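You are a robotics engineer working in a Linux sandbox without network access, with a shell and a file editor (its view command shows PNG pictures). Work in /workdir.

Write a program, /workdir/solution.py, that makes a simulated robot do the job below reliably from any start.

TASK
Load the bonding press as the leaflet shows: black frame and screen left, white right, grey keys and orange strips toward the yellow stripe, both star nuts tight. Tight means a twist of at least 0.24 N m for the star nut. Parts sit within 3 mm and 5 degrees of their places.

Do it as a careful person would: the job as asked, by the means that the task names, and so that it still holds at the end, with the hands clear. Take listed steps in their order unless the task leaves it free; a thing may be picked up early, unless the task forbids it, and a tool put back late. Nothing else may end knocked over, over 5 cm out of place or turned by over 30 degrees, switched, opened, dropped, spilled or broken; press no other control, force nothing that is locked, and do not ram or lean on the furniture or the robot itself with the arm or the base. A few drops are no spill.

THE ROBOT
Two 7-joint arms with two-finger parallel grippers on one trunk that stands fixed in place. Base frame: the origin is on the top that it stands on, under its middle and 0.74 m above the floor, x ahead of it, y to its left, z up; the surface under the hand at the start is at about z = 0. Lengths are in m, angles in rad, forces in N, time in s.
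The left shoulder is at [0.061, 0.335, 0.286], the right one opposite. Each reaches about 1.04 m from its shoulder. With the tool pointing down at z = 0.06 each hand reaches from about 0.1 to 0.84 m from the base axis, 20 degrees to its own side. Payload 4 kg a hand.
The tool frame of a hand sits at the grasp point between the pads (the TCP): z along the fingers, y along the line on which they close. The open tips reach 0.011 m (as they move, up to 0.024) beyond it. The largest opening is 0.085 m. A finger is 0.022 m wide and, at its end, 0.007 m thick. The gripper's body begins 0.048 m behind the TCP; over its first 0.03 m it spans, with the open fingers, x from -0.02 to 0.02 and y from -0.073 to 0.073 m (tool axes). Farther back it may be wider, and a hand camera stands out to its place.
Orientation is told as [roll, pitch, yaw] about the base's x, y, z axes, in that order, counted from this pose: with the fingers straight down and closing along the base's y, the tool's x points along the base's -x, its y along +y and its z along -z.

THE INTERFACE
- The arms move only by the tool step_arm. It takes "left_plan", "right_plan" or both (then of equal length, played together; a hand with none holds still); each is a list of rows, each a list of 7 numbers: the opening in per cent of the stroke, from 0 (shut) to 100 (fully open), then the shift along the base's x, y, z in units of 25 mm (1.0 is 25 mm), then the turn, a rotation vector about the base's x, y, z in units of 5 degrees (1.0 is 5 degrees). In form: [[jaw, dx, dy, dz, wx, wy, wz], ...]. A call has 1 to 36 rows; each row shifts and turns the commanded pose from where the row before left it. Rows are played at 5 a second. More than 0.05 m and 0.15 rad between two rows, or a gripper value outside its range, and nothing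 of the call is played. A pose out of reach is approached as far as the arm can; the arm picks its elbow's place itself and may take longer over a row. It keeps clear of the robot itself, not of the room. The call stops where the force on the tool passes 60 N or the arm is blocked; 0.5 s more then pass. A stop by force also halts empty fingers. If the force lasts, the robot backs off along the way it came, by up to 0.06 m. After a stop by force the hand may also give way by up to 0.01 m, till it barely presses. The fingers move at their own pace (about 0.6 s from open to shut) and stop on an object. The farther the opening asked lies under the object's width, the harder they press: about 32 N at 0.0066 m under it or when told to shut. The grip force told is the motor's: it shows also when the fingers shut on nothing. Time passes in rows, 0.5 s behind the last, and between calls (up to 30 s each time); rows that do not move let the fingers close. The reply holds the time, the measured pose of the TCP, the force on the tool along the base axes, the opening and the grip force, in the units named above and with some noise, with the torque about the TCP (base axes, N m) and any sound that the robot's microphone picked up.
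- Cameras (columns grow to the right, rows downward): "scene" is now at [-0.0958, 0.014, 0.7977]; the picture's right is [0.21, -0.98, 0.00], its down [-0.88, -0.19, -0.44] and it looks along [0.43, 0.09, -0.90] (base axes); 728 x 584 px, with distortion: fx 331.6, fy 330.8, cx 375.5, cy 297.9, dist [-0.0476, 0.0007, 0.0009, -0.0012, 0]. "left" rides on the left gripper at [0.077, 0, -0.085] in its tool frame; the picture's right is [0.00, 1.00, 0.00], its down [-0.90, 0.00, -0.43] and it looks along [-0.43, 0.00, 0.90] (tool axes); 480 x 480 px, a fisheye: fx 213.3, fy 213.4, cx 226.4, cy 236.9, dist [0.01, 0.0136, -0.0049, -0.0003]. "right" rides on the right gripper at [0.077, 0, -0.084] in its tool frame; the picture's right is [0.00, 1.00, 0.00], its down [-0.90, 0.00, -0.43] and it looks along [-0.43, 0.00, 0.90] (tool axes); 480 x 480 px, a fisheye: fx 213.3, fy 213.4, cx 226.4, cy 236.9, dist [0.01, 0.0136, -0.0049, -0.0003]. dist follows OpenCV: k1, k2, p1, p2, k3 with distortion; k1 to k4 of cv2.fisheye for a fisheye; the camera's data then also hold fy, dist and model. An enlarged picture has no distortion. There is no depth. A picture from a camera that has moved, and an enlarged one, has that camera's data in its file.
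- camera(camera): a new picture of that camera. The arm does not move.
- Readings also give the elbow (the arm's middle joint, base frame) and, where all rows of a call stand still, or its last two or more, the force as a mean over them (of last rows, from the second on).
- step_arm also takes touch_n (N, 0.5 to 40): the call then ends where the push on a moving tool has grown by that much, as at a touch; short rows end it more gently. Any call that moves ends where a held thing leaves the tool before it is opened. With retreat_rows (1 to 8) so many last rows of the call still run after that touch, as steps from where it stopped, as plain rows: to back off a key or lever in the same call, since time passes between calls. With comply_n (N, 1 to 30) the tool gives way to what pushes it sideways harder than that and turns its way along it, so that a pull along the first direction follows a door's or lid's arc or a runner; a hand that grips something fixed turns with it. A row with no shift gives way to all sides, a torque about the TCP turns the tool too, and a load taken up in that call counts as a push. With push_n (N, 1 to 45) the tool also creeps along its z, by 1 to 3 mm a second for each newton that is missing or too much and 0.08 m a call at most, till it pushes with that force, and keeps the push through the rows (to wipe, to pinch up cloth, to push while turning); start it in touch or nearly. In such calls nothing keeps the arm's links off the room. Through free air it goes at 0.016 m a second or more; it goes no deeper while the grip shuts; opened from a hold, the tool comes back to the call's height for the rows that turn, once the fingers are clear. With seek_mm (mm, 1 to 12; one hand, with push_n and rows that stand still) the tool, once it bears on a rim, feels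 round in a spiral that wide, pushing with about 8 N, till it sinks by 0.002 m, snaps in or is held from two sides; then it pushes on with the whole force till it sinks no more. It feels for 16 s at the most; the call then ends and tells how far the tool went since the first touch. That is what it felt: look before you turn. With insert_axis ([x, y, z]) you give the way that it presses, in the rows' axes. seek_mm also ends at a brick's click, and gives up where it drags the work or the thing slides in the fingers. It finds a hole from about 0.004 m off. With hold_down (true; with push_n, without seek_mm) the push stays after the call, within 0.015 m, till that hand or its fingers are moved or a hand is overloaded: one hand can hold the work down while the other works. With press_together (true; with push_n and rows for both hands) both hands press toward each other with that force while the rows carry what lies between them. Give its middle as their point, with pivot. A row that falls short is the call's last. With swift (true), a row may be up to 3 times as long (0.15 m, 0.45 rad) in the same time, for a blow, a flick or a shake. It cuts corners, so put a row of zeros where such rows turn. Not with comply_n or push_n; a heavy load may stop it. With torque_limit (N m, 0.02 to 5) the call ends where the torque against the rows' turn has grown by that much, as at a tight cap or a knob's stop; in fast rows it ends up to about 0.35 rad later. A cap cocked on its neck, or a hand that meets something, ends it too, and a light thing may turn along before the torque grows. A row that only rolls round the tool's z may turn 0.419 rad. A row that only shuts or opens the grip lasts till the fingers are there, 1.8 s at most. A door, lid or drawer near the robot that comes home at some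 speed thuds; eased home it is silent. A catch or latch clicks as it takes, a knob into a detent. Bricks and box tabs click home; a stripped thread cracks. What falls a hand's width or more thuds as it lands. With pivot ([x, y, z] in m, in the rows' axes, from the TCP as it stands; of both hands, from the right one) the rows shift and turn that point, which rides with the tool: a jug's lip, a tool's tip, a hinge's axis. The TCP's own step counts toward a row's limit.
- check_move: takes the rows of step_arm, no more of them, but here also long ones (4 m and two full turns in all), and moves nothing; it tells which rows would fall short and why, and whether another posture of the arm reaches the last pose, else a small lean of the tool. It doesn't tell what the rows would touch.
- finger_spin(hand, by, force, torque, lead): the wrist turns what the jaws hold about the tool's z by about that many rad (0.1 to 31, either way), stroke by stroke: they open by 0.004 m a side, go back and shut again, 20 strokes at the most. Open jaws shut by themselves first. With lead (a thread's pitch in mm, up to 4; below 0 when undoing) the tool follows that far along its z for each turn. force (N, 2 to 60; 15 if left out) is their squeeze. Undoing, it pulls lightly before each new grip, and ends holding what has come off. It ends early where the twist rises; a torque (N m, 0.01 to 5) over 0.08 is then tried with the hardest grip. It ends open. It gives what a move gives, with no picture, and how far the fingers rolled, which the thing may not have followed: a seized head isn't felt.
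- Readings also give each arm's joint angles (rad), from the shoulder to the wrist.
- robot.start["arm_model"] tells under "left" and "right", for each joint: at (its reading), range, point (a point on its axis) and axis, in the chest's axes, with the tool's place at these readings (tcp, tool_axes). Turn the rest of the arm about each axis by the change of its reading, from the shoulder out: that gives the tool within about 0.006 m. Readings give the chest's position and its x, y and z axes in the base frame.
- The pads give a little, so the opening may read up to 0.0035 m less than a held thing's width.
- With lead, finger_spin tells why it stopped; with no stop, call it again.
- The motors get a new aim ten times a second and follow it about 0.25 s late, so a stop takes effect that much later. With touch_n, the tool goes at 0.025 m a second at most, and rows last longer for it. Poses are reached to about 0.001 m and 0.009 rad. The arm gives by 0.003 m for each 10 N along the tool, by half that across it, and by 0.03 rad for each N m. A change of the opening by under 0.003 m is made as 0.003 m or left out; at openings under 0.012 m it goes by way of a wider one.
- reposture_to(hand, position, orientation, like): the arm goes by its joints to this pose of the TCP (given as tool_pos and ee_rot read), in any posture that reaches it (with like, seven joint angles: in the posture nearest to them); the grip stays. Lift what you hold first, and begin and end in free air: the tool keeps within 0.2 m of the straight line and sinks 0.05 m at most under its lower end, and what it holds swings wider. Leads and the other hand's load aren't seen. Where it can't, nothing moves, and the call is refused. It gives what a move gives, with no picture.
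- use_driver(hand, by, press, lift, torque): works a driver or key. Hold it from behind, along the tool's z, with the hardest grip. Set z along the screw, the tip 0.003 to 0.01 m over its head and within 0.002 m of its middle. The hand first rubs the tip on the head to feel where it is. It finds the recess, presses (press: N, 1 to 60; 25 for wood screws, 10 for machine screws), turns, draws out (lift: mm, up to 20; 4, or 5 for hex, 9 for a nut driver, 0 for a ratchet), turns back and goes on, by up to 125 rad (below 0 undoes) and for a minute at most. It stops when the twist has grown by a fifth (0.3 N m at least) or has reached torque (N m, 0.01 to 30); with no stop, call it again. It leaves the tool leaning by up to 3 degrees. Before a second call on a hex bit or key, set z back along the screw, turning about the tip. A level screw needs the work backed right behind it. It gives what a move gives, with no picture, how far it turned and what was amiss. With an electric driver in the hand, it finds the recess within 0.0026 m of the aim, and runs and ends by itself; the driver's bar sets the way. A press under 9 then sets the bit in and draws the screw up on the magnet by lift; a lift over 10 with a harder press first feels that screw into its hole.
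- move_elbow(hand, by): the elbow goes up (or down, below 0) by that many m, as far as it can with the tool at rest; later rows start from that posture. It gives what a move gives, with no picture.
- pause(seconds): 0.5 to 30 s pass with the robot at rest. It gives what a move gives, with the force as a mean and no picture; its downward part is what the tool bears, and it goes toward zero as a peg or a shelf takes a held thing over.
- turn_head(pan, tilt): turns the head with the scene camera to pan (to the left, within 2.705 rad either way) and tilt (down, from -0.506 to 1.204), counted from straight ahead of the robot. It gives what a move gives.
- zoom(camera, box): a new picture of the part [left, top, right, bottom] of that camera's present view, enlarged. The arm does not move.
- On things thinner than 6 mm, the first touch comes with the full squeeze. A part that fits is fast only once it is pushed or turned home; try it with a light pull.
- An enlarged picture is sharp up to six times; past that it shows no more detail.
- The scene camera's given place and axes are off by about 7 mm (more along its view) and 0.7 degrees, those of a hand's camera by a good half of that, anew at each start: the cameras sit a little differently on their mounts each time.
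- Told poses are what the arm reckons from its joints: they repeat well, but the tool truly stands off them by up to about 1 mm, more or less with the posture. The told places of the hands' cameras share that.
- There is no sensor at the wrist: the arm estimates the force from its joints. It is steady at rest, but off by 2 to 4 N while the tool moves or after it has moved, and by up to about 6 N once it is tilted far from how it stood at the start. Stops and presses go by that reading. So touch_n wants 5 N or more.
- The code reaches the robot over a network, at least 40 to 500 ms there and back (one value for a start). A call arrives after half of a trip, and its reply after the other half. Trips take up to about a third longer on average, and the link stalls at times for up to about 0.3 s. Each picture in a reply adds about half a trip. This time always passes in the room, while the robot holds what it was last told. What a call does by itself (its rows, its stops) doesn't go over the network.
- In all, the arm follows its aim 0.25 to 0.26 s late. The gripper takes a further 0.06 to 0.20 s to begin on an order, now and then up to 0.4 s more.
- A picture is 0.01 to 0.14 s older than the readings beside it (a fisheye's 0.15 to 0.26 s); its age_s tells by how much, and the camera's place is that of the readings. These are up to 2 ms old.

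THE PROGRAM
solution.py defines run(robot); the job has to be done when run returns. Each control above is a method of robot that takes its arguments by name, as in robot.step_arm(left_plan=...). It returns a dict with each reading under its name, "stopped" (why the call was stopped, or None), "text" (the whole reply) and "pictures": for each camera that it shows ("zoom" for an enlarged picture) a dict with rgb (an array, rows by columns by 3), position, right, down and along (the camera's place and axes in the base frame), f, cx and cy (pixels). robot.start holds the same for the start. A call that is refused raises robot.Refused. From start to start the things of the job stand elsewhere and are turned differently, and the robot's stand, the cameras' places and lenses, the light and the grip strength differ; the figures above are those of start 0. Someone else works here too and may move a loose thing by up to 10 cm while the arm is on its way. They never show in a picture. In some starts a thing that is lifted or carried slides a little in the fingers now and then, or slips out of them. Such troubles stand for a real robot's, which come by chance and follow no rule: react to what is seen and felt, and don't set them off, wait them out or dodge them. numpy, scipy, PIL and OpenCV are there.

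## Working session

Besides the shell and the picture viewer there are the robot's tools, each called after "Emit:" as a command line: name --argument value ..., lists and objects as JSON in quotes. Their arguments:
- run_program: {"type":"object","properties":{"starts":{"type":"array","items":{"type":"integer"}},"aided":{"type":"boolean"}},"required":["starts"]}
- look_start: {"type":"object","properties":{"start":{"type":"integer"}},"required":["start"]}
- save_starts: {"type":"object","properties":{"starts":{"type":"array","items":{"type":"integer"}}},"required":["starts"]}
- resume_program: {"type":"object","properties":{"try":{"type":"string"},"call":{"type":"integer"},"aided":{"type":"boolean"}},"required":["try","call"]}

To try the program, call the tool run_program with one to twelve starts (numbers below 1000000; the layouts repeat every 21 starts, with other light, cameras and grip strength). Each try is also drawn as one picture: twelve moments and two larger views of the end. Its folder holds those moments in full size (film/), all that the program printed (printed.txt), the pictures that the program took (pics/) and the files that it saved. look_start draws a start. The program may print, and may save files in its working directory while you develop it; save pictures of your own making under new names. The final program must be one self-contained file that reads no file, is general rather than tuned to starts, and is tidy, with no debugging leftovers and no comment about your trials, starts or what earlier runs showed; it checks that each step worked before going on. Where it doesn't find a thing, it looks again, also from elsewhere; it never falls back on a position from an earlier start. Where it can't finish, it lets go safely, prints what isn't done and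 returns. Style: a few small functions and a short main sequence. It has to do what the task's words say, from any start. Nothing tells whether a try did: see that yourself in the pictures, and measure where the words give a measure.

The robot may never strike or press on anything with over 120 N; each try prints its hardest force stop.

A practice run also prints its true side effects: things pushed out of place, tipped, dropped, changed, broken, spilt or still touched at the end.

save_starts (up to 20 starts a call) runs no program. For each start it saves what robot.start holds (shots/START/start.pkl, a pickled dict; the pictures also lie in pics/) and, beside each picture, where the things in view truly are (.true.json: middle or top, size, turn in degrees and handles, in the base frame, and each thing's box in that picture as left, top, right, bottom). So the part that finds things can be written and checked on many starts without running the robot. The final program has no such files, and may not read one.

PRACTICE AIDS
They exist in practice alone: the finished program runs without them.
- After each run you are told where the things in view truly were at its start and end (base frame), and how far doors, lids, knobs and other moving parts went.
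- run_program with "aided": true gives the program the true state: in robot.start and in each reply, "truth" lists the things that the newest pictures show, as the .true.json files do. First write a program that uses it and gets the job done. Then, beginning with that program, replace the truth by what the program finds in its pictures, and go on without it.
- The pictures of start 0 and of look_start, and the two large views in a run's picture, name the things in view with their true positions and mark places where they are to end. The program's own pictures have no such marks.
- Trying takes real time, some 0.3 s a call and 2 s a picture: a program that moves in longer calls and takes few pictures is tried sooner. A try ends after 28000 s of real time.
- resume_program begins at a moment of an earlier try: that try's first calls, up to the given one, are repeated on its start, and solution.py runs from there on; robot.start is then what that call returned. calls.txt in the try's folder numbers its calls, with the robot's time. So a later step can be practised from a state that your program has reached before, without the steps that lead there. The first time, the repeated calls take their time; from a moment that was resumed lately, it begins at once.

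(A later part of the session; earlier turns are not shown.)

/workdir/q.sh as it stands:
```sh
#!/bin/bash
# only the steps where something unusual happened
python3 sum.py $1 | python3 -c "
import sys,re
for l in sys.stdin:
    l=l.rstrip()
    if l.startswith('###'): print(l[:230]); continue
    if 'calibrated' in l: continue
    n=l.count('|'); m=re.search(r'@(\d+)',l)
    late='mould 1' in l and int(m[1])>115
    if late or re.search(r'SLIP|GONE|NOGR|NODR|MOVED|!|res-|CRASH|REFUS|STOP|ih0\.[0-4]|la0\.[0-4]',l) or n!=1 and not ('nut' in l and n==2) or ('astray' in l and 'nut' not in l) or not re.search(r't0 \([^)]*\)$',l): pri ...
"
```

Emit:
run_program --starts '[0,1,3,4,7,9,10,14]' --aided true

```text
start 0: the program ran to its end; ended at 3191 s after 1818 calls; force stops 0; side effects: none; picture: runs/022_start0/film.png
truly, at the start (base frame, m): alignment mould middle [0.072, 0.583, 0.014], turned 100.0 degrees; black phone frame middle [0.237, 0.364, 0.017], turned -95.0 degrees; black front screen middle [0.39, 0.445, 0.016], turned 85.0 degrees; silicone pad middle [0.218, -0.08, 0.017], turned -102.0 degrees; pressure block middle [0.385, -0.071, 0.01], turned -94.0 degrees; alignment mould middle [0.236, -0.382, 0.014], turned -115.0 degrees; white phone frame middle [0.244, 0.458, 0.017], turned 85.0 degrees; white front screen middle [0.382, 0.352, 0.016], turned -95.0 degrees; silicone pad middle [0.198, -0.171, 0.017], turned -102.0 degrees; pressure block middle [0.393, -0.174, 0.01], turned -106.0 degrees; bridge bar middle [0.417, 0.146, 0.006], turned -85.0 degrees; star nut middle [0.337, 0.56, 0.01], turned 124.0 degrees; star nut middle [0.329, -0.259, 0.01], turned 152.0 degrees; press leaflet middle [0.573, 0.162, 0.133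], turned -92.0 degrees; sealed ampelvo carton middle [0.611, 0.46, 0.051], turned -91.0 degrees; ribbed screen rest middle [0.31, 0.405, 0.007], turned -95.0 degrees
truly, at the end (base frame, m): alignment mould middle [0.258, 0.202, 0.03], turned 90.0 degrees; black phone frame middle [0.258, 0.203, 0.027], turned -90.0 degrees; black front screen middle [0.361, 0.353, 0.019], turned -51.0 degrees; silicone pad middle [0.218, -0.08, 0.017], turned -102.0 degrees; pressure block middle [0.385, -0.071, 0.01], turned -94.0 degrees; alignment mould middle [0.258, 0.098, 0.03], turned -90.0 degrees; white phone frame middle [0.259, 0.099, 0.027], turned -90.0 degrees; white front screen middle [0.382, 0.352, 0.016], turned -95.0 degrees; silicone pad middle [0.198, -0.171, 0.017], turned -102.0 degrees; pressure block middle [0.393, -0.174, 0.01], turned -106.0 degrees; bridge bar middle [0.417, 0.146, 0.006], turned -85.0 degrees; star nut middle [0.337, 0.56, 0.01], turned 124.0 degrees; star nut middle [0.329, -0.259, 0.01], turned 152.0 degrees; ribbed screen rest middle [0.31, 0.405, 0.007], turned -95.0 degrees; ribbed mat rest middle [0.208, -0.125, 0.007], turned -102.0 degrees; sealed cragfil carton middle [0.617, -0.285, 0.052], turned -92.0 degrees
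81.29  274.87    4.59 -136.78   -1.72    7.99]>] q=0.77/179 #650
 [1689] search black screen -> <black screen [ 281.29  274.87    4.59 -136.78   -1.72    7.99]>
 [1689] route <black screen [ 281.29  274.87    4.59 -136.78   -1.72    7.99]> -> <right cost 55 grip [ 0.    0.   19.06  0.   -0.    0.  ] to [ 0.03 52.26 29.    0.17]>
 [1694] look_at <black screen [ 281.29  274.87    4.59 -136.78   -1.72    7.99]> -> None q=0.48/108 #651 truth [361 353  19] -51.0 t0
 [1694] approach -> gone
   LIES black screen truth [361 353  19] -51.0 t0 []
 [1817] detect left black screen -> [<black screen [ 280.4   275.13    4.19 -137.4    -1.89    6.71]>] q=0.77/35 #703
 [1817] search black screen -> <black screen [ 280.4   275.13    4.19 -137.4    -1.89    6.71]>
Stopped: the black screen can't be brought to its place. Not done: black screen (left), white screen (right), pad (left), pad (right), block (left), block (right), bar (across), nut (left), nut (right)
END [3191.0, 1818] real 2461 s cpu 1170

start 1: the program ran to its end; ended at 2205 s after 1120 calls; force stops 0; side effects: none; picture: runs/022_start1/film.png
truly, at the start (base frame, m): alignment mould middle [0.201, 0.632, 0.014], turned -123.0 degrees; black phone frame middle [0.19, 0.382, 0.017], turned -85.0 degrees; black front screen middle [0.327, 0.489, 0.016], turned 95.0 degrees; silicone pad middle [0.176, -0.038, 0.017], turned -86.0 degrees; pressure block middle [0.355, -0.056, 0.01], turned -102.0 degrees; alignment mould middle [0.222, -0.328, 0.014], turned -114.0 degrees; white phone frame middle [0.182, 0.475, 0.017], turned 95.0 degrees; white front screen middle [0.336, 0.395, 0.016], turned -85.0 degrees; silicone pad middle [0.183, -0.131, 0.017], turned -86.0 degrees; pressure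 block middle [0.373, -0.182, 0.01], turned -100.0 degrees; bridge bar middle [0.363, 0.168, 0.006], turned -92.0 degrees; star nut middle [0.453, 0.5, 0.01], turned -30.0 degrees; star nut middle [0.48, -0.158, 0.01], turned -73.0 degrees; sealed ampelvo carton middle [0.611, 0.46, 0.051], turned -92.0 degrees; sealed ampelvo carton middle [0.619, 0.59, 0.051], turned -88.0 degrees; sealed ampelvo carton middle [0.615, 0.715, 0.051], turned -90.0 degrees
truly, at the end (base frame, m): alignment mould middle [0.258, 0.202, 0.03], turned 90.0 degrees; black phone frame middle [0.258, 0.202, 0.027], turned -90.0 degrees; black front screen middle [0.258, 0.202, 0.031], turned -90.0 degrees; silicone pad middle [0.258, 0.203, 0.035], turned -90.0 degrees; pressure block middle [0.257, 0.202, 0.048], turned -90.0 degrees; alignment mould middle [0.258, 0.098, 0.03], turned -90.0 degrees; white phone frame middle [0.258, 0.098, 0.027], turned -90.0 degrees; white front screen middle [0.258, 0.098, 0.031], turned -90.0 degrees; silicone pad middle [0.258, 0.098, 0.035], turned -90.0 degrees; pressure block middle [0.257, 0.098, 0.048], turned -89.0 degrees; bridge bar middle [0.259, 0.151, 0.064], turned -90.0 degrees; star nut middle [0.258, 0.272, 0.08], turned -63.0 degrees; star nut middle [0.258, 0.028, 0.08], turned -4.0 degrees; ribbed screen rest middle [0.256, 0.435, 0.007], turned -85.0 degrees; sealed cragfil carton middle [0.617, -0.285, 0.052], turned -93.0 degrees; sealed ampelvo carton middle [0.619, 0.59, 0.051], turned -88.0 degrees
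3, 0.1044] [1.553, 0.604, 0.728, 1.92, -0.536, 0.85, -2.995] [-0.29, -0.13, 0.18] None
   SPIN [2178.5, 1103] 10.542 6 [0.2585, 0.0281, 0.1023] [1.058, 0.525, 0.009, 1.906, -0.028, 0.733, -0.808] [-0.02, 0.04, -0.05] the twist at the wrist rose to the torque asked for
      jaws 0: width 35.1 squeeze 28.6 z 102.5 F [-1.9, 0.3, 0.4] tq before -0.04
      jaws 48: width 48.0 squeeze 0.1 z 102.3 F [-0.6, 0.3, 0.4] tq before 0.5
 [1111] resists -> True q=0.68/10 #282 truth [258  28  80] -4.0 t0 [28.1, 28.1, 28.1, 28.2, 26.3, 26.3, 26.3, 26.3]
      jaws 42: width 42.0 squeeze 0.1 z 102.3 F [-0.6, 0.2, 0.3] tq before 0.14
 [1116] look_at <nut [257.73  26.97  69.65  86.34   0.    -0.02]> -> view q=0.71/108 #283 truth [258  28  80] -4.0 t0
 [1118] sight -> [257.73 149.67  -0.25   0.16   0.    -0.  ] q=0.76/1 #283
 [1118] inspect -> seated truth [258  28  80] -4.0 t0 lies [-0.36 -0.3  -0.11 26.18 -0.02 -0.01]
The press is loaded and both nuts are tight.
END [2205.1, 1120] real 1166 s cpu 217

start 3: the program ran to its end; ended at 847 s after 589 calls; force stops 0; side effects: none; picture: runs/022_start3/film.png
truly, at the start (base frame, m): alignment mould middle [0.341, 0.68, 0.014], turned 84.0 degrees; black phone frame middle [0.234, 0.361, 0.017], turned -81.0 degrees; black front screen middle [0.364, 0.476, 0.016], turned 99.0 degrees; silicone pad middle [0.19, -0.053, 0.017], turned -116.0 degrees; pressure block middle [0.408, -0.293, 0.01], turned -119.0 degrees; alignment mould middle [0.244, -0.351, 0.014], turned 60.0 degrees; white phone frame middle [0.22, 0.454, 0.017], turned 99.0 degrees; white front screen middle [0.379, 0.383, 0.016], turned -81.0 degrees; silicone pad middle [0.15, -0.138, 0.017], turned -116.0 degrees; pressure block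 middle [0.457, -0.145, 0.01], turned -90.0 degrees; bridge bar middle [0.403, 0.137, 0.006], turned -76.0 degrees; star nut middle [0.362, 0.58, 0.01], turned 135.0 degrees; star nut middle [0.428, -0.046, 0.01], turned 99.0 degrees; press leaflet middle [0.564, 0.153, 0.133], turned -89.0 degrees; ribbed mat rest middle [0.17, -0.095, 0.007], turned -116.0 degrees; sealed cragfil carton middle [0.621, -0.155, 0.052], turned -89.0 degrees
truly, at the end (base frame, m): alignment mould middle [0.258, 0.202, 0.03], turned 90.0 degrees; black phone frame middle [0.258, 0.202, 0.027], turned -90.0 degrees; black front screen middle [0.258, 0.201, 0.031], turned -90.0 degrees; silicone pad middle [0.19, -0.053, 0.017], turned -116.0 degrees; pressure block middle [0.408, -0.293, 0.01], turned -119.0 degrees; alignment mould middle [0.258, 0.098, 0.03], turned 90.0 degrees; white phone frame middle [0.259, 0.098, 0.027], turned -90.0 degrees; white front screen middle [0.352, 0.328, 0.011], turned -81.0 degrees; silicone pad middle [0.15, -0.138, 0.017], turned -116.0 degrees; pressure block middle [0.457, -0.145, 0.01], turned -90.0 degrees; bridge bar middle [0.403, 0.137, 0.006], turned -76.0 degrees; star nut middle [0.362, 0.58, 0.01], turned 135.0 degrees; star nut middle [0.428, -0.046, 0.01], turned 99.0 degrees; ribbed screen rest middle [0.296, 0.418, 0.007], turned -81.0 degrees; sealed cragfil carton middle [0.617, -0.285, 0.052], turned -93.0 degrees; sealed ampelvo carton middle [0.619, 0.59, 0.051], turned -88.0 degrees
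-> there
   STOP [831.3, 576] step_arm stopped in row 3 (left hand): the held thing left the tool; the commanded pose is now the measured one
      jaws 51: width 50.0 squeeze 10.0 z 32.9 F [-0.4, 1.5, 13.2] tq before -0.1
 [576] grasp -> True
   STOP [832.8, 577] step_arm stopped in row 2 (left hand): the held thing left the tool; the commanded pose is now the measured one
 [577] set_in -> False
      jaws 63: width 62.4 squeeze 0.1 z 59.1 F [-1.6, -0.5, 1.4] tq before -0.1
   LIES white screen truth [352 328  11] -81.0 t21 [('white front screen', [0.352, 0.328, 0.011], 21)]
 [588] detect left white screen -> [<white screen [352.19 328.63   9.26   8.72   0.78  20.6 ]>] q=0.99/27 #127
 [588] search white screen -> <white screen [352.19 328.63   9.26   8.72   0.78  20.6 ]>
Stopped: the white screen can't be brought to its place. Not done: white screen (right), pad (left), pad (right), block (left), block (right), bar (across), nut (left), nut (right)
END [846.8, 589] real 461 s cpu 64

start 4: the program ran to its end; ended at 1831 s after 814 calls; force stops 0; side effects: none; picture: runs/022_start4/film.png
truly, at the start (base frame, m): alignment mould middle [0.426, 0.444, 0.014], turned 82.0 degrees; black phone frame middle [0.253, 0.155, 0.017], turned -87.0 degrees; black front screen middle [0.394, 0.257, 0.016], turned 93.0 degrees; silicone pad middle [0.229, -0.283, 0.017], turned -83.0 degrees; pressure block middle [0.399, -0.261, 0.01], turned -86.0 degrees; alignment mould middle [0.277, -0.532, 0.014], turned 71.0 degrees; white phone frame middle [0.248, 0.249, 0.017], turned 93.0 degrees; white front screen middle [0.399, 0.163, 0.016], turned -87.0 degrees; silicone pad middle [0.241, -0.376, 0.017], turned -83.0 degrees; pressure block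 middle [0.405, -0.371, 0.01], turned -126.0 degrees; bridge bar middle [0.411, -0.063, 0.006], turned -80.0 degrees; star nut middle [0.3, 0.352, 0.01], turned 163.0 degrees; star nut middle [0.464, -0.518, 0.01], turned 175.0 degrees; press leaflet middle [0.598, -0.028, 0.133], turned -85.0 degrees; ribbed screen rest middle [0.321, 0.206, 0.007], turned -87.0 degrees; ribbed mat rest middle [0.235, -0.33, 0.007], turned -83.0 degrees
truly, at the end (base frame, m): alignment mould middle [0.258, 0.002, 0.03], turned -90.0 degrees; black phone frame middle [0.258, 0.002, 0.027], turned -90.0 degrees; black front screen middle [0.258, 0.002, 0.031], turned -90.0 degrees; silicone pad middle [0.259, 0.001, 0.035], turned -90.0 degrees; pressure block middle [0.259, 0.001, 0.048], turned -90.0 degrees; alignment mould middle [0.258, -0.102, 0.03], turned -90.0 degrees; white phone frame middle [0.258, -0.101, 0.027], turned -90.0 degrees; white front screen middle [0.258, -0.101, 0.031], turned -90.0 degrees; silicone pad middle [0.259, -0.101, 0.035], turned -90.0 degrees; pressure block middle [0.259, -0.102, 0.048], turned -90.0 degrees; bridge bar middle [0.258, -0.051, 0.064], turned -90.0 degrees; star nut middle [0.258, 0.072, 0.08], turned 47.0 degrees; star nut middle [0.258, -0.172, 0.08], turned 166.0 degrees; ribbed mat rest middle [0.235, -0.33, 0.007], turned -83.0 degrees; ribbed screen rest middle [0.321, 0.206, 0.007], turned -87.0 degrees; sealed cragfil carton middle [0.617, -0.485, 0.052], turned -93.0 degrees
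 2.433, -0.798, 0.735, -0.485] [0.1, 0.2, -0.02] the twist at the wrist rose to the torque asked for
      jaws 0: width 34.5 squeeze 43.7 z 101.9 F [2.7, -0.6, -0.1] tq before -0.21
      jaws 48: width 47.6 squeeze 0.1 z 101.8 F [1.6, 0.0, 1.3] tq before 0.44
      jaws 0: width 34.8 squeeze 43.2 z 101.9 F [2.7, 1.4, 1.3] tq before 0.03
      jaws 48: width 48.1 squeeze 0.0 z 101.9 F [1.3, 0.2, 0.5] tq before 0.56
 [804] resists -> True q=0.72/15 #192 truth [ 258 -172   80] 166.0 t0 [31.2, 18.7, 18.7, 18.6, 18.6, 16.1, 16.1, 16.0]
      jaws 42: width 42.0 squeeze 0.0 z 101.9 F [1.2, 0.2, 0.4] tq before 0.12
 [809] look_at <nut [ 257.55 -170.84   69.75  136.03    0.      0.  ]> -> view q=0.74/2 #193 truth [ 258 -172   80] 166.0 t0
 [811] sight -> [257.57 -49.     0.56  -0.11   0.    -0.01] q=0.67/1 #193
 [811] inspect -> seated truth [ 258 -172   80] 166.0 t0 lies [ 0.21  0.55 -0.84 16.14 -0.01  0.01]
The press is loaded and both nuts are tight.
END [1831.3, 814] real 907 s cpu 104

start 7: the program ran to its end; ended at 1799 s after 879 calls; force stops 0; side effects: none; picture: runs/022_start7/film.png
truly, at the start (base frame, m): alignment mould middle [0.225, 0.314, 0.014], turned 82.0 degrees; black phone frame middle [0.152, 0.044, 0.017], turned -85.0 degrees; black front screen middle [0.29, 0.149, 0.016], turned 95.0 degrees; silicone pad middle [0.203, -0.374, 0.017], turned -85.0 degrees; pressure block middle [0.36, -0.351, 0.01], turned 100.0 degrees; alignment mould middle [0.183, -0.622, 0.014], turned 60.0 degrees; white phone frame middle [0.145, 0.138, 0.017], turned 95.0 degrees; white front screen middle [0.298, 0.056, 0.016], turned -85.0 degrees; silicone pad middle [0.212, -0.467, 0.017], turned -85.0 degrees; pressure block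 middle [0.457, -0.468, 0.01], turned -87.0 degrees; bridge bar middle [0.418, -0.159, 0.006], turned -104.0 degrees; star nut middle [0.366, 0.298, 0.01], turned -114.0 degrees; star nut middle [0.399, -0.598, 0.01], turned 140.0 degrees; press leaflet middle [0.596, -0.147, 0.133], turned -86.0 degrees; sealed cragfil carton middle [0.617, -0.585, 0.052], turned -92.0 degrees; sealed cragfil carton middle [0.621, -0.455, 0.052], turned -89.0 degrees
truly, at the end (base frame, m): alignment mould middle [0.258, -0.098, 0.03], turned 90.0 degrees; black phone frame middle [0.258, -0.098, 0.027], turned -90.0 degrees; black front screen middle [0.258, -0.098, 0.031], turned -90.0 degrees; silicone pad middle [0.259, -0.097, 0.035], turned -90.0 degrees; pressure block middle [0.258, -0.098, 0.048], turned 90.0 degrees; alignment mould middle [0.258, -0.202, 0.03], turned 90.0 degrees; white phone frame middle [0.259, -0.202, 0.027], turned -90.0 degrees; white front screen middle [0.258, -0.201, 0.031], turned -90.0 degrees; silicone pad middle [0.257, -0.201, 0.035], turned -90.0 degrees; pressure block middle [0.259, -0.202, 0.048], turned -90.0 degrees; bridge bar middle [0.258, -0.15, 0.064], turned -90.0 degrees; star nut middle [0.258, -0.028, 0.08], turned 171.0 degrees; star nut middle [0.258, -0.272, 0.08], turned 106.0 degrees; ribbed mat rest middle [0.208, -0.42, 0.007], turned -85.0 degrees; ribbed screen rest middle [0.218, 0.096, 0.007], turned -85.0 degrees; sealed cragfil carton middle [0.617, -0.585, 0.052], turned -92.0 degrees
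] [0.26, 0.16, 0.11] the twist at the wrist rose to the torque asked for
      jaws 0: width 35.3 squeeze 42.9 z 102.6 F [-0.5, -0.4, 0.5] tq before 0.12
      jaws 48: width 48.5 squeeze 0.0 z 102.4 F [1.3, -1.3, -0.7] tq before 0.86
      jaws 0: width 34.3 squeeze 42.8 z 102.5 F [2.0, -2.0, -0.8] tq before 0.06
      jaws 48: width 48.0 squeeze 0.1 z 102.2 F [0.7, -0.9, 0.5] tq before 0.65
 [869] resists -> True q=0.79/15 #203 truth [ 258 -272   80] 106.0 t0 [32.4, 32.4, 32.4, 32.4, 18.8, 18.8, 18.8, 18.8, 15.7, 15.7, 15.7]
      jaws 42: width 42.0 squeeze 0.1 z 102.2 F [0.6, -0.8, 0.4] tq before 0.07
 [874] look_at <nut [ 258.9  -271.48   70.33   15.64    0.02   -0.  ]> -> view q=0.83/2 #204 truth [ 258 -272   80] 106.0 t0
 [876] sight -> [ 258.43 -149.42    0.69   -0.01    0.     -0.  ] q=0.78/1 #204
 [876] inspect -> seated truth [ 258 -272   80] 106.0 t0 lies [ 0.5   0.34 -0.36 15.66  0.02 -0.  ]
The press is loaded and both nuts are tight.
END [1798.4, 878] real 884 s cpu 98

start 9: the program ran to its end; ended at 1610 s after 761 calls; force stops 0; side effects: none; picture: runs/022_start9/film.png
truly, at the start (base frame, m): alignment mould middle [0.207, 0.413, 0.014], turned 176.0 degrees; black phone frame middle [0.205, 0.165, 0.017], turned -86.0 degrees; black front screen middle [0.344, 0.268, 0.016], turned 94.0 degrees; silicone pad middle [0.193, -0.278, 0.017], turned -82.0 degrees; pressure block middle [0.407, -0.268, 0.01], turned -97.0 degrees; alignment mould middle [0.228, -0.546, 0.014], turned 165.0 degrees; white phone frame middle [0.199, 0.258, 0.017], turned 94.0 degrees; white front screen middle [0.351, 0.174, 0.016], turned -86.0 degrees; silicone pad middle [0.207, -0.371, 0.017], turned -82.0 degrees; pressure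 block middle [0.368, -0.356, 0.01], turned -96.0 degrees; bridge bar middle [0.415, -0.05, 0.006], turned -91.0 degrees; star nut middle [0.325, 0.367, 0.01], turned 113.0 degrees; star nut middle [0.35, -0.502, 0.01], turned -141.0 degrees; press leaflet middle [0.601, -0.056, 0.133], turned -86.0 degrees; sealed cragfil carton middle [0.617, -0.485, 0.052], turned -92.0 degrees; sealed cragfil carton middle [0.621, -0.355, 0.052], turned -89.0 degrees
truly, at the end (base frame, m): alignment mould middle [0.258, 0.002, 0.03], turned 90.0 degrees; black phone frame middle [0.258, 0.002, 0.027], turned -90.0 degrees; black front screen middle [0.258, 0.002, 0.031], turned -90.0 degrees; silicone pad middle [0.258, 0.002, 0.035], turned -90.0 degrees; pressure block middle [0.257, 0.002, 0.048], turned -90.0 degrees; alignment mould middle [0.258, -0.102, 0.03], turned -90.0 degrees; white phone frame middle [0.258, -0.101, 0.027], turned -90.0 degrees; white front screen middle [0.258, -0.101, 0.031], turned -90.0 degrees; silicone pad middle [0.259, -0.101, 0.035], turned -90.0 degrees; pressure block middle [0.258, -0.101, 0.048], turned -90.0 degrees; bridge bar middle [0.257, -0.049, 0.064], turned -90.0 degrees; star nut middle [0.258, 0.072, 0.08], turned -9.0 degrees; star nut middle [0.258, -0.172, 0.08], turned -130.0 degrees; ribbed screen rest middle [0.272, 0.216, 0.007], turned -86.0 degrees; ribbed mat rest middle [0.2, -0.324, 0.007], turned -82.0 degrees; sealed cragfil carton middle [0.617, -0.485, 0.052], turned -92.0 degrees
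queeze 0.0 z 101.0 F [-0.4, 0.5, 0.4] tq before 0.11
      jaws 0: width 33.9 squeeze 44.1 z 101.0 F [-0.8, 0.2, 0.8] tq before -0.16
      jaws 48: width 47.6 squeeze 0.1 z 100.9 F [0.6, -1.0, -1.5] tq before 0.04
      jaws 0: width 34.7 squeeze 44.4 z 100.9 F [1.9, -1.0, -1.4] tq before -0.19
      jaws 48: width 47.6 squeeze 0.1 z 100.8 F [-0.1, -0.2, -1.2] tq before 0.22
 [751] resists -> True q=0.74/20 #179 truth [ 258 -172   80] -130.0 t0 [33.0, 33.0, 33.1, 33.1, 26.3, 26.3, 26.2, 20.1, 20.1, 20.1, 20.1, 19.5, 19.5, 19.5]
      jaws 42: width 41.7 squeeze 0.1 z 100.8 F [-0.1, -0.2, -1.4] tq before 0.05
 [756] look_at <nut [ 257.61 -171.13   70.38  139.55   -0.      0.03]> -> view q=0.83/2 #180 truth [ 258 -172   80] -130.0 t0
 [758] sight -> [257.27 -49.11   0.5   -0.07   0.    -0.01] q=0.81/1 #180
 [758] inspect -> seated truth [ 258 -172   80] -130.0 t0 lies [ 0.49  0.37 -0.13 19.62  0.02 -0.  ]
The press is loaded and both nuts are tight.
END [1610.3, 761] real 742 s cpu 75

start 10: the program ran to its end; ended at 1683 s after 974 calls; force stops 0; side effects: none; picture: runs/022_start10/film.png
truly, at the start (base frame, m): alignment mould middle [0.259, 0.528, 0.014], turned -149.0 degrees; black phone frame middle [0.251, 0.275, 0.017], turned -92.0 degrees; black front screen middle [0.4, 0.363, 0.016], turned 88.0 degrees; silicone pad middle [0.206, -0.176, 0.017], turned -85.0 degrees; pressure block middle [0.372, -0.19, 0.01], turned -97.0 degrees; alignment mould middle [0.396, -0.407, 0.014], turned -83.0 degrees; white phone frame middle [0.254, 0.369, 0.017], turned 88.0 degrees; white front screen middle [0.396, 0.269, 0.016], turned -92.0 degrees; silicone pad middle [0.213, -0.27, 0.017], turned -85.0 degrees; pressure block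 middle [0.437, -0.3, 0.01], turned 97.0 degrees; bridge bar middle [0.434, 0.032, 0.006], turned -90.0 degrees; star nut middle [0.463, 0.507, 0.01], turned 87.0 degrees; star nut middle [0.22, -0.452, 0.01], turned -141.0 degrees; sealed cragfil carton middle [0.621, -0.255, 0.052], turned -89.0 degrees; sealed cragfil carton middle [0.617, -0.385, 0.052], turned -93.0 degrees; press leaflet middle [0.606, 0.041, 0.133], turned -88.0 degrees
truly, at the end (base frame, m): alignment mould middle [0.258, 0.102, 0.03], turned 90.0 degrees; black phone frame middle [0.259, 0.101, 0.027], turned -90.0 degrees; black front screen middle [0.258, 0.102, 0.031], turned -90.0 degrees; silicone pad middle [0.259, 0.101, 0.035], turned -90.0 degrees; pressure block middle [0.259, 0.102, 0.047], turned -90.0 degrees; alignment mould middle [0.258, -0.002, 0.03], turned -90.0 degrees; white phone frame middle [0.259, -0.002, 0.027], turned -90.0 degrees; white front screen middle [0.259, -0.002, 0.031], turned -90.0 degrees; silicone pad middle [0.259, -0.002, 0.035], turned -90.0 degrees; pressure block middle [0.259, -0.002, 0.048], turned 90.0 degrees; bridge bar middle [0.259, 0.051, 0.064], turned -90.0 degrees; star nut middle [0.258, 0.172, 0.08], turned 2.0 degrees; star nut middle [0.258, -0.072, 0.08], turned -122.0 degrees; ribbed screen rest middle [0.322, 0.319, 0.007], turned -92.0 degrees; ribbed mat rest middle [0.209, -0.223, 0.007], turned -85.0 degrees; sealed cragfil carton middle [0.617, -0.385, 0.052], turned -93.0 degrees
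1018] [1.735, 0.637, 1.211, 2.224, -0.846, 0.873, -3.049] [-0.39, 0.15, -0.03] None
   SPIN [1656.4, 956] 7.854 5 [0.2572, -0.0714, 0.0998] [1.253, 0.403, 0.466, 2.211, -0.365, 0.597, -1.332] [-0.19, -0.02, 0.07] the twist at the wrist rose to the torque asked for
      jaws 0: width 34.8 squeeze 31.8 z 99.7 F [-1.0, -0.2, 3.1] tq before 0.11
      jaws 48: width 48.1 squeeze 0.0 z 99.6 F [-0.4, 1.2, -0.4] tq before 0.37
 [964] resists -> True q=0.77/10 #228 truth [258 -72  80] -122.0 t0 [27.8, 27.8, 27.8, 27.8, 27.4, 27.4, 27.4, 27.4, 27.4]
      jaws 42: width 42.1 squeeze 0.2 z 99.6 F [-0.4, 1.1, -0.4] tq before 0.12
 [969] look_at <nut [256.14 -71.75  69.88  87.31   0.01  -0.03]> -> view q=0.89/1 #229 truth [258 -72  80] -122.0 t0
 [971] sight -> [257.69  50.64  -0.22  -0.34  -0.02  -0.  ] q=0.81/1 #229
 [971] inspect -> seated truth [258 -72  80] -122.0 t0 lies [-0.8   0.01  0.11 27.65 -0.01 -0.02]
The press is loaded and both nuts are tight.
END [1682.5, 974] real 902 s cpu 123

start 14: the program ran to its end; ended at 1315 s after 698 calls; force stops 0; side effects: none; picture: runs/022_start14/film.png
truly, at the start (base frame, m): alignment mould middle [0.301, 0.563, 0.014], turned 120.0 degrees; black phone frame middle [0.217, 0.265, 0.017], turned -95.0 degrees; black front screen middle [0.37, 0.348, 0.016], turned 85.0 degrees; silicone pad middle [0.243, -0.15, 0.017], turned -100.0 degrees; pressure block middle [0.388, -0.163, 0.01], turned -90.0 degrees; alignment mould middle [0.277, -0.411, 0.014], turned 145.0 degrees; white phone frame middle [0.224, 0.359, 0.017], turned 85.0 degrees; white front screen middle [0.362, 0.254, 0.016], turned -95.0 degrees; silicone pad middle [0.227, -0.243, 0.017], turned -100.0 degrees; pressure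 block middle [0.448, -0.266, 0.01], turned -87.0 degrees; bridge bar middle [0.417, 0.049, 0.006], turned -86.0 degrees; star nut middle [0.462, 0.448, 0.01], turned -114.0 degrees; star nut middle [0.414, -0.397, 0.01], turned 8.0 degrees; press leaflet middle [0.574, 0.043, 0.133], turned -92.0 degrees; sealed cragfil carton middle [0.621, -0.255, 0.052], turned -89.0 degrees; ribbed mat rest middle [0.235, -0.196, 0.007], turned -100.0 degrees
truly, at the end (base frame, m): alignment mould middle [0.258, 0.102, 0.03], turned 90.0 degrees; black phone frame middle [0.259, 0.101, 0.027], turned -90.0 degrees; black front screen middle [0.357, 0.244, 0.019], turned -61.0 degrees; silicone pad middle [0.243, -0.15, 0.017], turned -100.0 degrees; pressure block middle [0.388, -0.163, 0.01], turned -90.0 degrees; alignment mould middle [0.258, -0.002, 0.03], turned 90.0 degrees; white phone frame middle [0.258, -0.002, 0.027], turned -90.0 degrees; white front screen middle [0.362, 0.255, 0.016], turned -95.0 degrees; silicone pad middle [0.227, -0.243, 0.017], turned -100.0 degrees; pressure block middle [0.448, -0.266, 0.01], turned -87.0 degrees; bridge bar middle [0.417, 0.049, 0.006], turned -86.0 degrees; star nut middle [0.462, 0.448, 0.01], turned -114.0 degrees; star nut middle [0.414, -0.397, 0.01], turned 8.0 degrees; ribbed screen rest middle [0.29, 0.307, 0.007], turned -95.0 degrees; ribbed mat rest middle [0.235, -0.196, 0.007], turned -100.0 degrees; sealed cragfil carton middle [0.617, -0.385, 0.052], turned -93.0 degrees
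een [ 268.86  202.55   23.17 -152.99    4.51   -3.64]> -> None q=0.42/108 #129 truth [357 244  19] -61.0 t0
 [428] approach -> gone
   LIES black screen truth [357 244  19] -61.0 t0 []
 [555] detect left black screen -> [<black screen [ 269.65  204.62   26.19 -153.12    4.26   -4.22]>] q=0.74/457 #184
 [555] search black screen -> <black screen [ 269.65  204.62   26.19 -153.12    4.26   -4.22]>
 [555] route <black screen [ 269.65  204.62   26.19 -153.12    4.26   -4.22]> -> <right cost 13 grip [-0.79  0.   19.95  0.   -5.    0.  ] to [ 0.07 51.62 29.   -0.07]>
 [560] look_at <black screen [ 269.65  204.62   26.19 -153.12    4.26   -4.22]> -> None q=0.43/108 #185 truth [357 244  19] -61.0 t0
 [560] approach -> gone
   LIES black screen truth [357 244  19] -61.0 t0 []
Stopped: the black screen wasn't found. Not done: black screen (left), white screen (right), pad (left), pad (right), block (left), block (right), bar (across), nut (left), nut (right)
END [1314.8, 698] real 968 s cpu 358
```

```bash
cd /workdir; ./q.sh 022 260; grep -h LIES runs/022*/printed.txt | cut -c1-200 | uniq | grep -v "t0 \[\]"
```

```text
### runs/022_start0 ["Stopped: the black screen can't be brought to its place. Not done: black screen (left), white screen (right), pad (left), pad (right), block (left), block (right), bar (across), nut (left), nut (right)", 'END
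 mould 1 @73 |L9/t-15 SLIP@85 found@96 |L6/t-15 s0.4 OK [258 202 30] 90.0 t0 (-0.0 -0.2 0.3)
 mould -1 @127 |R9/t-20 SLIP@143 found@153 |R0/t-0 s0.3 OK [258 98 30] -90.0 t0 (-0.9 -0.3 -0.5)
 black frame 1 @184 |L18/t-20 SLIP@198 found@208 |R26/t10 s0.5 OK [258 203 27] -90.0 t0 (0.0 0.3 0.1)
 white frame -1 @240 |L21/t-10 SLIP@255 found@266 |L22/t10 s0.3 OK [259 99 27] -90.0 t0 (0.1 -0.0 -0.4)
 black screen 1 @297 |L11/t-10 SLIP@310 found@432 |R61/t-0 GONE found@558 |R53/t-0 GONE found@682 |R58/t-0 GONE found@804 |R9/t-0 GONE found@930 |R10/t-0 GONE found@1050 |R9/t-0 GONE found@1173 |R10/t-0 GONE found@1297 |R11/t-0 GONE found@1425 |R9/t-0 la0.53#5
### runs/022_start1 ['The press is loaded and both nuts are tight.', 'END [2205.1, 1120] real 1166 s cpu 217']
 mould 1 @70 |L5/t-10 SLIP@84 found@95 |L4/t-10 s-0.5 OK [258 202 30] 90.0 t0 (0.8 -0.2 -0.2)
 black frame 1 @161 |L24/t-30 SLIP@175 found@185 |L7/t5 s0.2 astray |L9/t-10 s0.6 OK [258 201 27] -90.0 t0 (-0.1 -0.4 0.1)
 white frame -1 @254 |L24/t-20 SLIP@267 found@278 |L2/t-0 s1.0 OK [258 98 27] -90.0 t0 (-0.3 -0.1 0.3)
 black screen 1 @310 |L14/t5 SLIP@324 found@407 |L36/t-25 ih0.59#117 ih0.61#119 s0.0 OK [259 202 31] -90.0 t0 (0.9 0.4 0.3) OK [258 202 31] -90.0 t0 (-0.0 0.9 0.4)
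 white screen -1 @449 |L3/t-0 SLIP@462 found@472 |L9/t-0 s-0.6 OK [257 98 32] -89.0 t1 (-0.7 -0.2 1.5) OK [258 97 31] -90.0 t0 (0.3 -0.6 0.8)
 block 1 @581 |R2/t-0 SLIP@596 found@606 |R1/t-0 s0.4 OK [257 202 48] -90.0 t0 (-0.2 0.3 -0.2)
 block -1 @636 |R1/t-0 MOVED |R1/t-0 SLIP@655 found@665 |R0/t-0 s0.4 OK [257 98 48] -89.0 t0 (0.2 -0.2 -0.3)
 bar 0 @696 |L0/t-0/drag |R0/t-0 GONE found@728 |R10/t-0 la0.55#186 GONE found@749 |R11/t20/drag |R9/t-0 GONE found@788 |L3/t-0 GONE found@799 |R10/t20/drag |R9/t-0 SLIP@828 found@871 |R0/t-0 GONE found@882 |R0/t-0/drag |R0/t-0 s-1.1 OK [259 151 64] -90.0 t0 (
 nut -1 @1011 |R9/t20 s-0.8 astray |R0/t-0 SLIP@1058 found@1076 |R0/t-0 s-0.0 spin spin spin res+ OK [258 28 80] -4.0 t0 (-0.4 -0.3 -0.1)
### runs/022_start10 ['The press is loaded and both nuts are tight.', 'END [1682.5, 974] real 902 s cpu 123']
 mould 1 @91 |L2/t-0 SLIP@104 found@115 |L0/t-0 SLIP@127 found@137 |L0/t-0 s1.4 OK [258 102 30] 90.0 t0 (-0.2 0.4 0.4)
 mould -1 @169 |R1/t-0 SLIP@184 found@195 |R3/t-0 SLIP@207 found@218 |R3/t-0 s0.2 OK [258 -2 30] -90.0 t0 (-0.6 0.3 -0.4)
 black frame 1 @250 |R7/t-0 SLIP@264 found@275 |R7/t-0 s0.7 OK [257 103 27] -90.0 t0 (-0.0 0.6 0.4)
 white frame -1 @306 |L22/t-10 SLIP@320 found@332 |L36/t-0 s-1.8 astray |L33/t-0 s-1.8 astray |L32/t-0 s0.8 OK [259 -2 27] -90.0 t0 (-0.0 -0.2 -0.1)
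 black screen 1 @432 |L4/t-0 SLIP@445 found@457 |L5/t-0 s-0.6 OK [258 103 31] -90.0 t0 (-0.4 -0.3 0.6) OK [258 102 31] -90.0 t0 (0.1 -0.8 0.3)
 pad 1 @541 |L6/t-0 SLIP@554 found@564 |R31/t-35 s-0.4 OK [259 101 35] -90.0 t0 (0.1 -0.8 -0.6)
 pad -1 @597 |R20/t-25 SLIP@611 found@623 |L8/t-0 s-0.4 OK [258 -2 35] -90.0 t0 (-0.1 -0.2 -0.3)
 bar 0 @720 |R7/t-0 SLIP@733 found@743 |R0/t-0 GONE found@755 |R7/t-0 s-0.7 OK [259 51 64] -90.0 t0 (1.1 -0.5 -0.4)
 nut 1 @786 |L3/t-0 SLIP@800 found@819 |L3/t-0 s0.1 spin spin spin res+ OK [258 172 80] 2.0 t0 (-0.0 0.3 -0.4)
 nut -1 @862 |R8/t-15 SLIP@877 found@896 |R5/t-10 s0.3 astray |R0/t-0 s-0.3 spin spin spin res+ OK [258 -72 80] -122.0 t0 (-0.8 0.0 0.1)
### runs/022_start14 ["Stopped: the black screen wasn't found. Not done: black screen (left), white screen (right), pad (left), pad (right), block (left), block (right), bar (across), nut (left), nut (right)", 'END [1314.8, 698] r
 mould -1 @110 |R11/t-25 SLIP@126 found@137 |R7/t-15 s0.6 OK [258 -2 30] 90.0 t0 (-0.2 0.1 0.1)
 black frame 1 @168 |R7/t-0 SLIP@181 found@191 |L0/t-0 s0.3 OK [259 101 27] -90.0 t0 (0.1 -0.4 -0.2)
 white frame -1 @224 |L41/t-15 SLIP@237 found@248 |L35/t-0 s0.3 OK [258 -2 27] -90.0 t0 (1.0 -0.2 -0.0)
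 black screen 1 @279 |L3/t-0 SLIP@293 found@423 |R13/t-5 GONE found@555 |R13/t-5 GONE
### runs/022_start3 ["Stopped: the white screen can't be brought to its place. Not done: white screen (right), pad (left), pad (right), block (left), block (right), bar (across), nut (left), nut (right)", 'END [846.8, 589] real 46
 mould 1 @77 |L5/t-10 SLIP@89 found@100 |L5/t-10 s0.9 OK [258 202 30] 90.0 t0 (-0.2 0.3 -0.5)
 black frame 1 @165 |L17/t-20 SLIP@179 found@189 |L20/t-15 s0.7 OK [259 202 27] -90.0 t0 (0.1 -0.1 0.2)
 white frame -1 @220 |L25/t-10 SLIP@233 found@244 |R26/t5 s0.6 OK [259 98 27] -90.0 t0 (0.1 0.1 0.2)
 black screen 1 @276 |L14/t5 SLIP@292 found@303 |R27/t10 s-0.8 OK [258 203 32] -90.0 t1 (0.2 1.1 1.2) OK [258 201 31] -90.0 t0 (0.1 -0.3 0.6)
 white screen -1 @345 |L3/t-0 SLIP@359 found@369 |L5/t-0 SLIP@381 found@392 |L31/t-0 SLIP@404 found@415 |L31/t-0 SLIP@427 found@438 |L32/t-0 SLIP@450 found@461 |L32/t-0 SLIP@471 SLIP@472 found@483 |L33/t-0 NOGRASP |R14/t-0 SLIP@509 found@520 |R8/t-0 NOGRASP |L
### runs/022_start4 ['The press is loaded and both nuts are tight.', 'END [1831.3, 814] real 907 s cpu 104']
 mould 1 @80 |L3/t-0 SLIP@93 found@105 |L1/t-0 s0.6 OK [258 2 30] -90.0 t0 (0.3 -0.1 0.3)
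 mould -1 @136 |R1/t-0 SLIP@150 found@162 |R1/t-0 s0.1 OK [ 258 -102 30] -90.0 t0 (0.3 0.3 0.1)
 black frame 1 @194 |L6/t-5 SLIP@208 found@218 |L9/t5 s0.8 OK [258 1 27] -90.0 t0 (0.4 -0.5 0.0)
 white frame -1 @249 |L18/t-15 SLIP@263 found@274 |R10/t-0 s0.2 OK [ 259 -101 27] -90.0 t0 (-0.1 0.3 -0.2)
 block 1 @462 |R2/t-0 SLIP@475 found@485 |L2/t-0 s0.5 OK [259 1 48] -90.0 t0 (0.2 -0.2 -0.2)
 block -1 @516 |R0/t-0 SLIP@531 found@541 |R0/t-0 s0.3 OK [ 259 -102 48] -90.0 t0 (0.0 -0.7 0.0)
 nut 1 @606 |L5/t-10 GONE found@627 |L6/t-15 SLIP@639 found@658 |L1/t-0 NOGRASP |L8/t-0 MISSED |R10/t-0 NOGRASP |L13/t-0 s-0.1 spin spin spin res+ OK [258 72 80] 47.0 t0 (0.6 0.3 0.0)
 nut -1 @731 |R4/t10 SLIP@745 found@764 |R6/t-0 s-0.5 spin spin spin res+ OK [ 258 -172 80] 166.0 t0 (0.2 0.6 -0.8)
### runs/022_start7 ['The press is loaded and both nuts are tight.', 'END [1798.4, 878] real 884 s cpu 98']
 mould 1 @83 |L11/t-25 SLIP@96 found@107 |L7/t-15 s-0.2 OK [258 -98 30] 90.0 t0 (-0.1 -0.1 -0.1)
 mould -1 @139 |R5/t-10 SLIP@154 found@165 |L4/t-0 s0.6 OK [ 258 -202 30] 90.0 t0 (0.5 -0.4 0.2)
 black frame 1 @198 |L1/t-0 SLIP@212 found@222 |L14/t-15 s-0.4 OK [258 -98 27] -90.0 t0 (-0.7 -0.2 0.1)
 black screen 1 @286 |L3/t-0 SLIP@299 found@311 |L2/t-0 s-1.6 OK [258 -98 31] -90.0 t0 (0.2 0.1 0.7) OK [258 -98 31] -90.0 t0 (0.3 0.4 0.6)
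 white screen -1 @352 |L4/t-0 SLIP@365 found@375 |L5/t-0 s0.0 OK [ 259 -202 31] -90.0 t0 (-0.6 0.1 0.4) OK [ 259 -202 31] -90.0 t0 (-0.8 0.8 0.4)
 pad 1 @416 |R26/t-30 SLIP@431 found@441 |R10/t-10 s-0.5 OK [259 -97 35] -90.0 t0 (0.6 0.7 -0.3)
 pad -1 @472 |R16/t-20 SLIP@485 found@495 |R48/t-10 NOGRASP |R20/t5 <REFUSED reposture_to it found no way there; nothing moved> s-0.3 OK [ 258 -201 35] -90.0 t0 (-0.4 0.7 -0.2)
 block 1 @543 |R2/t-0 SLIP@557 found@567 |R2/t-0 s0.3 OK [258 -98 48] 90.0 t0 (-0.3 0.4 -0.4)
 block -1 @598 |R6/t-10 SLIP@611 SLIP@611 found@621 |R6/t-10 s0.2 OK [ 259 -202 48] -90.0 t0 (-1.1 0.1 -0.7)
 nut 1 @686 |L0/t-0 SLIP@700 found@719 |L0/t-0 s-0.3 spin spin spin res+ OK [258 -28 80] 171.0 t0 (0.3 0.5 -0.3)
 nut -1 @762 |R0/t-0 s0.1 astray |L3/t-0 SLIP@810 found@829 |L11/t-0 s-0.3 spin spin spin res+ OK [ 258 -272 80] 106.0 t0 (0.5 0.3 -0.4)
### runs/022_start9 ['The press is loaded and both nuts are tight.', 'END [1610.3, 761] real 742 s cpu 75']
 mould -1 @116 |R2/t-5 SLIP@131 found@142 |R2/t-0 s0.3 OK [ 258 -102 30] -90.0 t0 (-0.3 -0.0 -0.2)
 white frame -1 @207 |L32/t-20 SLIP@222 found@233 |L31/t-0 s0.4 OK [ 257 -102 27] -90.0 t0 (0.1 -0.4 0.2)
 black screen 1 @264 |L4/t-0 SLIP@278 found@289 |L5/t-0 s-0.1 OK [259 3 32] -90.0 t1 (0.5 -0.3 1.9) OK [258 2 31] -90.0 t0 (-0.6 -0.5 0.7)
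 pad 1 @377 |L12/t-0 SLIP@390 found@400 |L17/t15 s0.1 OK [258 2 35] -90.0 t0 (-0.1 -0.2 0.1)
 block 1 @466 |R4/t5 SLIP@479 found@489 |L2/t-0 s0.6 OK [257 2 48] -90.0 t0 (-0.1 -0.5 0.5)
 block -1 @521 |R1/t-0 SLIP@535 found@545 |R0/t-0 s0.2 OK [ 258 -101 48] -90.0 t0 (-0.3 0.1 0.1)
 nut -1 @658 |R3/t-0 GONE found@680 |R3/t-0 SLIP@693 found@706 |R4/t-0 s0.0 spin spin spin res+ OK [ 258 -172 80] -130.0 t0 (0.5 0.4 -0.1)
   LIES mould truth [290  87  35] -94.0 t9 [('alignment mould', [0.29, 0.087, 0.035], 9)]
   LIES white frame truth [269 410  19] 62.0 t3 [('white phone frame', [0.269, 0.41, 0.019], 3)]
   LIES mould truth [262 519  29] -176.0 t13 [('alignment mould', [0.262, 0.519, 0.029], 13), ('white phone frame', [0.181, 0.475, 0.02], 5)]
   LIES black frame truth [376 295  16] -116.0 t6 [('black phone frame', [0.376, 0.295, 0.016], 6)]
   LIES black screen truth [290 260  33] -28.0 t27 [('black front screen', [0.29, 0.26, 0.033], 27)]
   LIES white screen truth [364 237  28] -90.0 t26 [('white front screen', [0.364, 0.237, 0.028], 26)]
   LIES mould truth [295 445  25] 176.0 t10 [('alignment mould', [0.295, 0.445, 0.025], 10)]
   LIES mould truth [263  94  36] 84.0 t8 [('alignment mould', [0.263, 0.094, 0.036], 8)]
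   LIES mould truth [ 381 -342   23] -99.0 t17 [('alignment mould', [0.381, -0.342, 0.023], 17)]
   LIES mould truth [ 367 -271   21] -50.0 t6 [('alignment mould', [0.367, -0.271, 0.021], 6)]
   LIES white frame truth [350 218  13] -96.0 t19 [('white phone frame', [0.35, 0.218, 0.013], 19)]
   LIES black screen truth [379 300  19] 7.0 t3 [('black front screen', [0.379, 0.3, 0.019], 3)]
   LIES pad truth [176   5  38] -76.0 t33 [('silicone pad', [0.176, 0.005, 0.038], 33)]
   LIES black frame truth [231 110  42] -84.0 t12 [('black phone frame', [0.231, 0.11, 0.042], 12)]
   LIES black frame truth [299 208  44] -87.0 t14 [('black phone frame', [0.299, 0.208, 0.044], 14)]
   LIES white frame truth [290 343  19] 40.0 t3 [('white phone frame', [0.29, 0.343, 0.019], 3)]
   LIES black screen truth [318 351  19] 17.0 t3 [('black front screen', [0.318, 0.351, 0.019], 3)]
   LIES white screen truth [353 324  11] -85.0 t19 [('white front screen', [0.353, 0.324, 0.011], 19)]
   LIES white screen truth [352 327  11] -86.0 t21 [('white front screen', [0.352, 0.327, 0.011], 21)]
   LIES white screen truth [351 330  12] -87.0 t23 [('white front screen', [0.351, 0.33, 0.012], 23)]
   LIES white screen truth [351 330  12] -87.0 t22 [('white front screen', [0.351, 0.33, 0.012], 22)]
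   LIES white screen truth [350 328  12] -87.0 t21 [('white front screen', [0.35, 0.328, 0.012], 21)]
   LIES white screen truth [350 325  11] -87.0 t19 [('white front screen', [0.35, 0.325, 0.011], 19)]
   LIES white screen truth [351 327  11] -82.0 t21 [('white front screen', [0.351, 0.327, 0.011], 21)]
   LIES white screen truth [352 328  11] -81.0 t21 [('white front screen', [0.352, 0.328, 0.011], 21)]
   LIES mould truth [385 329  21] 88.0 t13 [('alignment mould', [0.385, 0.329, 0.021], 13)]
   LIES mould truth [ 302 -432   25] 79.0 t12 [('alignment mould', [0.302, -0.432, 0.025], 12)]
   LIES block truth [ 363 -125   42] -83.0 t19 [('pressure block', [0.363, -0.125, 0.042], 19)]
   LIES mould truth [ 360 -248   29] 88.0 t3 [('alignment mould', [0.36, -0.248, 0.029], 3)]
   LIES black frame truth [159 -31  16] -87.0 t12 [('black phone frame', [0.159, -0.031, 0.016], 12)]
   LIES white screen truth [353  24  13] -88.0 t11 [('white front screen', [0.353, 0.024, 0.013], 11)]
   LIES pad truth [ 266 -354   15] -86.0 t4 [('silicone pad', [0.266, -0.354, 0.015], 4)]
   LIES pad truth [ 354 -261   31] -89.0 t29 [('silicone pad', [0.354, -0.261, 0.031], 29)]
   LIES block truth [ 347 -329   20] -5.0 t9 [('pressure block', [0.347, -0.329, 0.02], 9)]
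   LIES mould truth [ 275 -453   24] -162.0 t8 [('alignment mould', [0.275, -0.453, 0.024], 8)]
   LIES white frame truth [349 122  20] -83.0 t2 []
   LIES black screen truth [346 233  18] 49.0 t2 []
   LIES pad truth [ 163 -172   16] -88.0 t13 [('silicone pad', [0.163, -0.172, 0.016], 13)]
   LIES block truth [314 -99  52] -88.0 t5 [('pressure block', [0.314, -0.099, 0.052], 5)]
```

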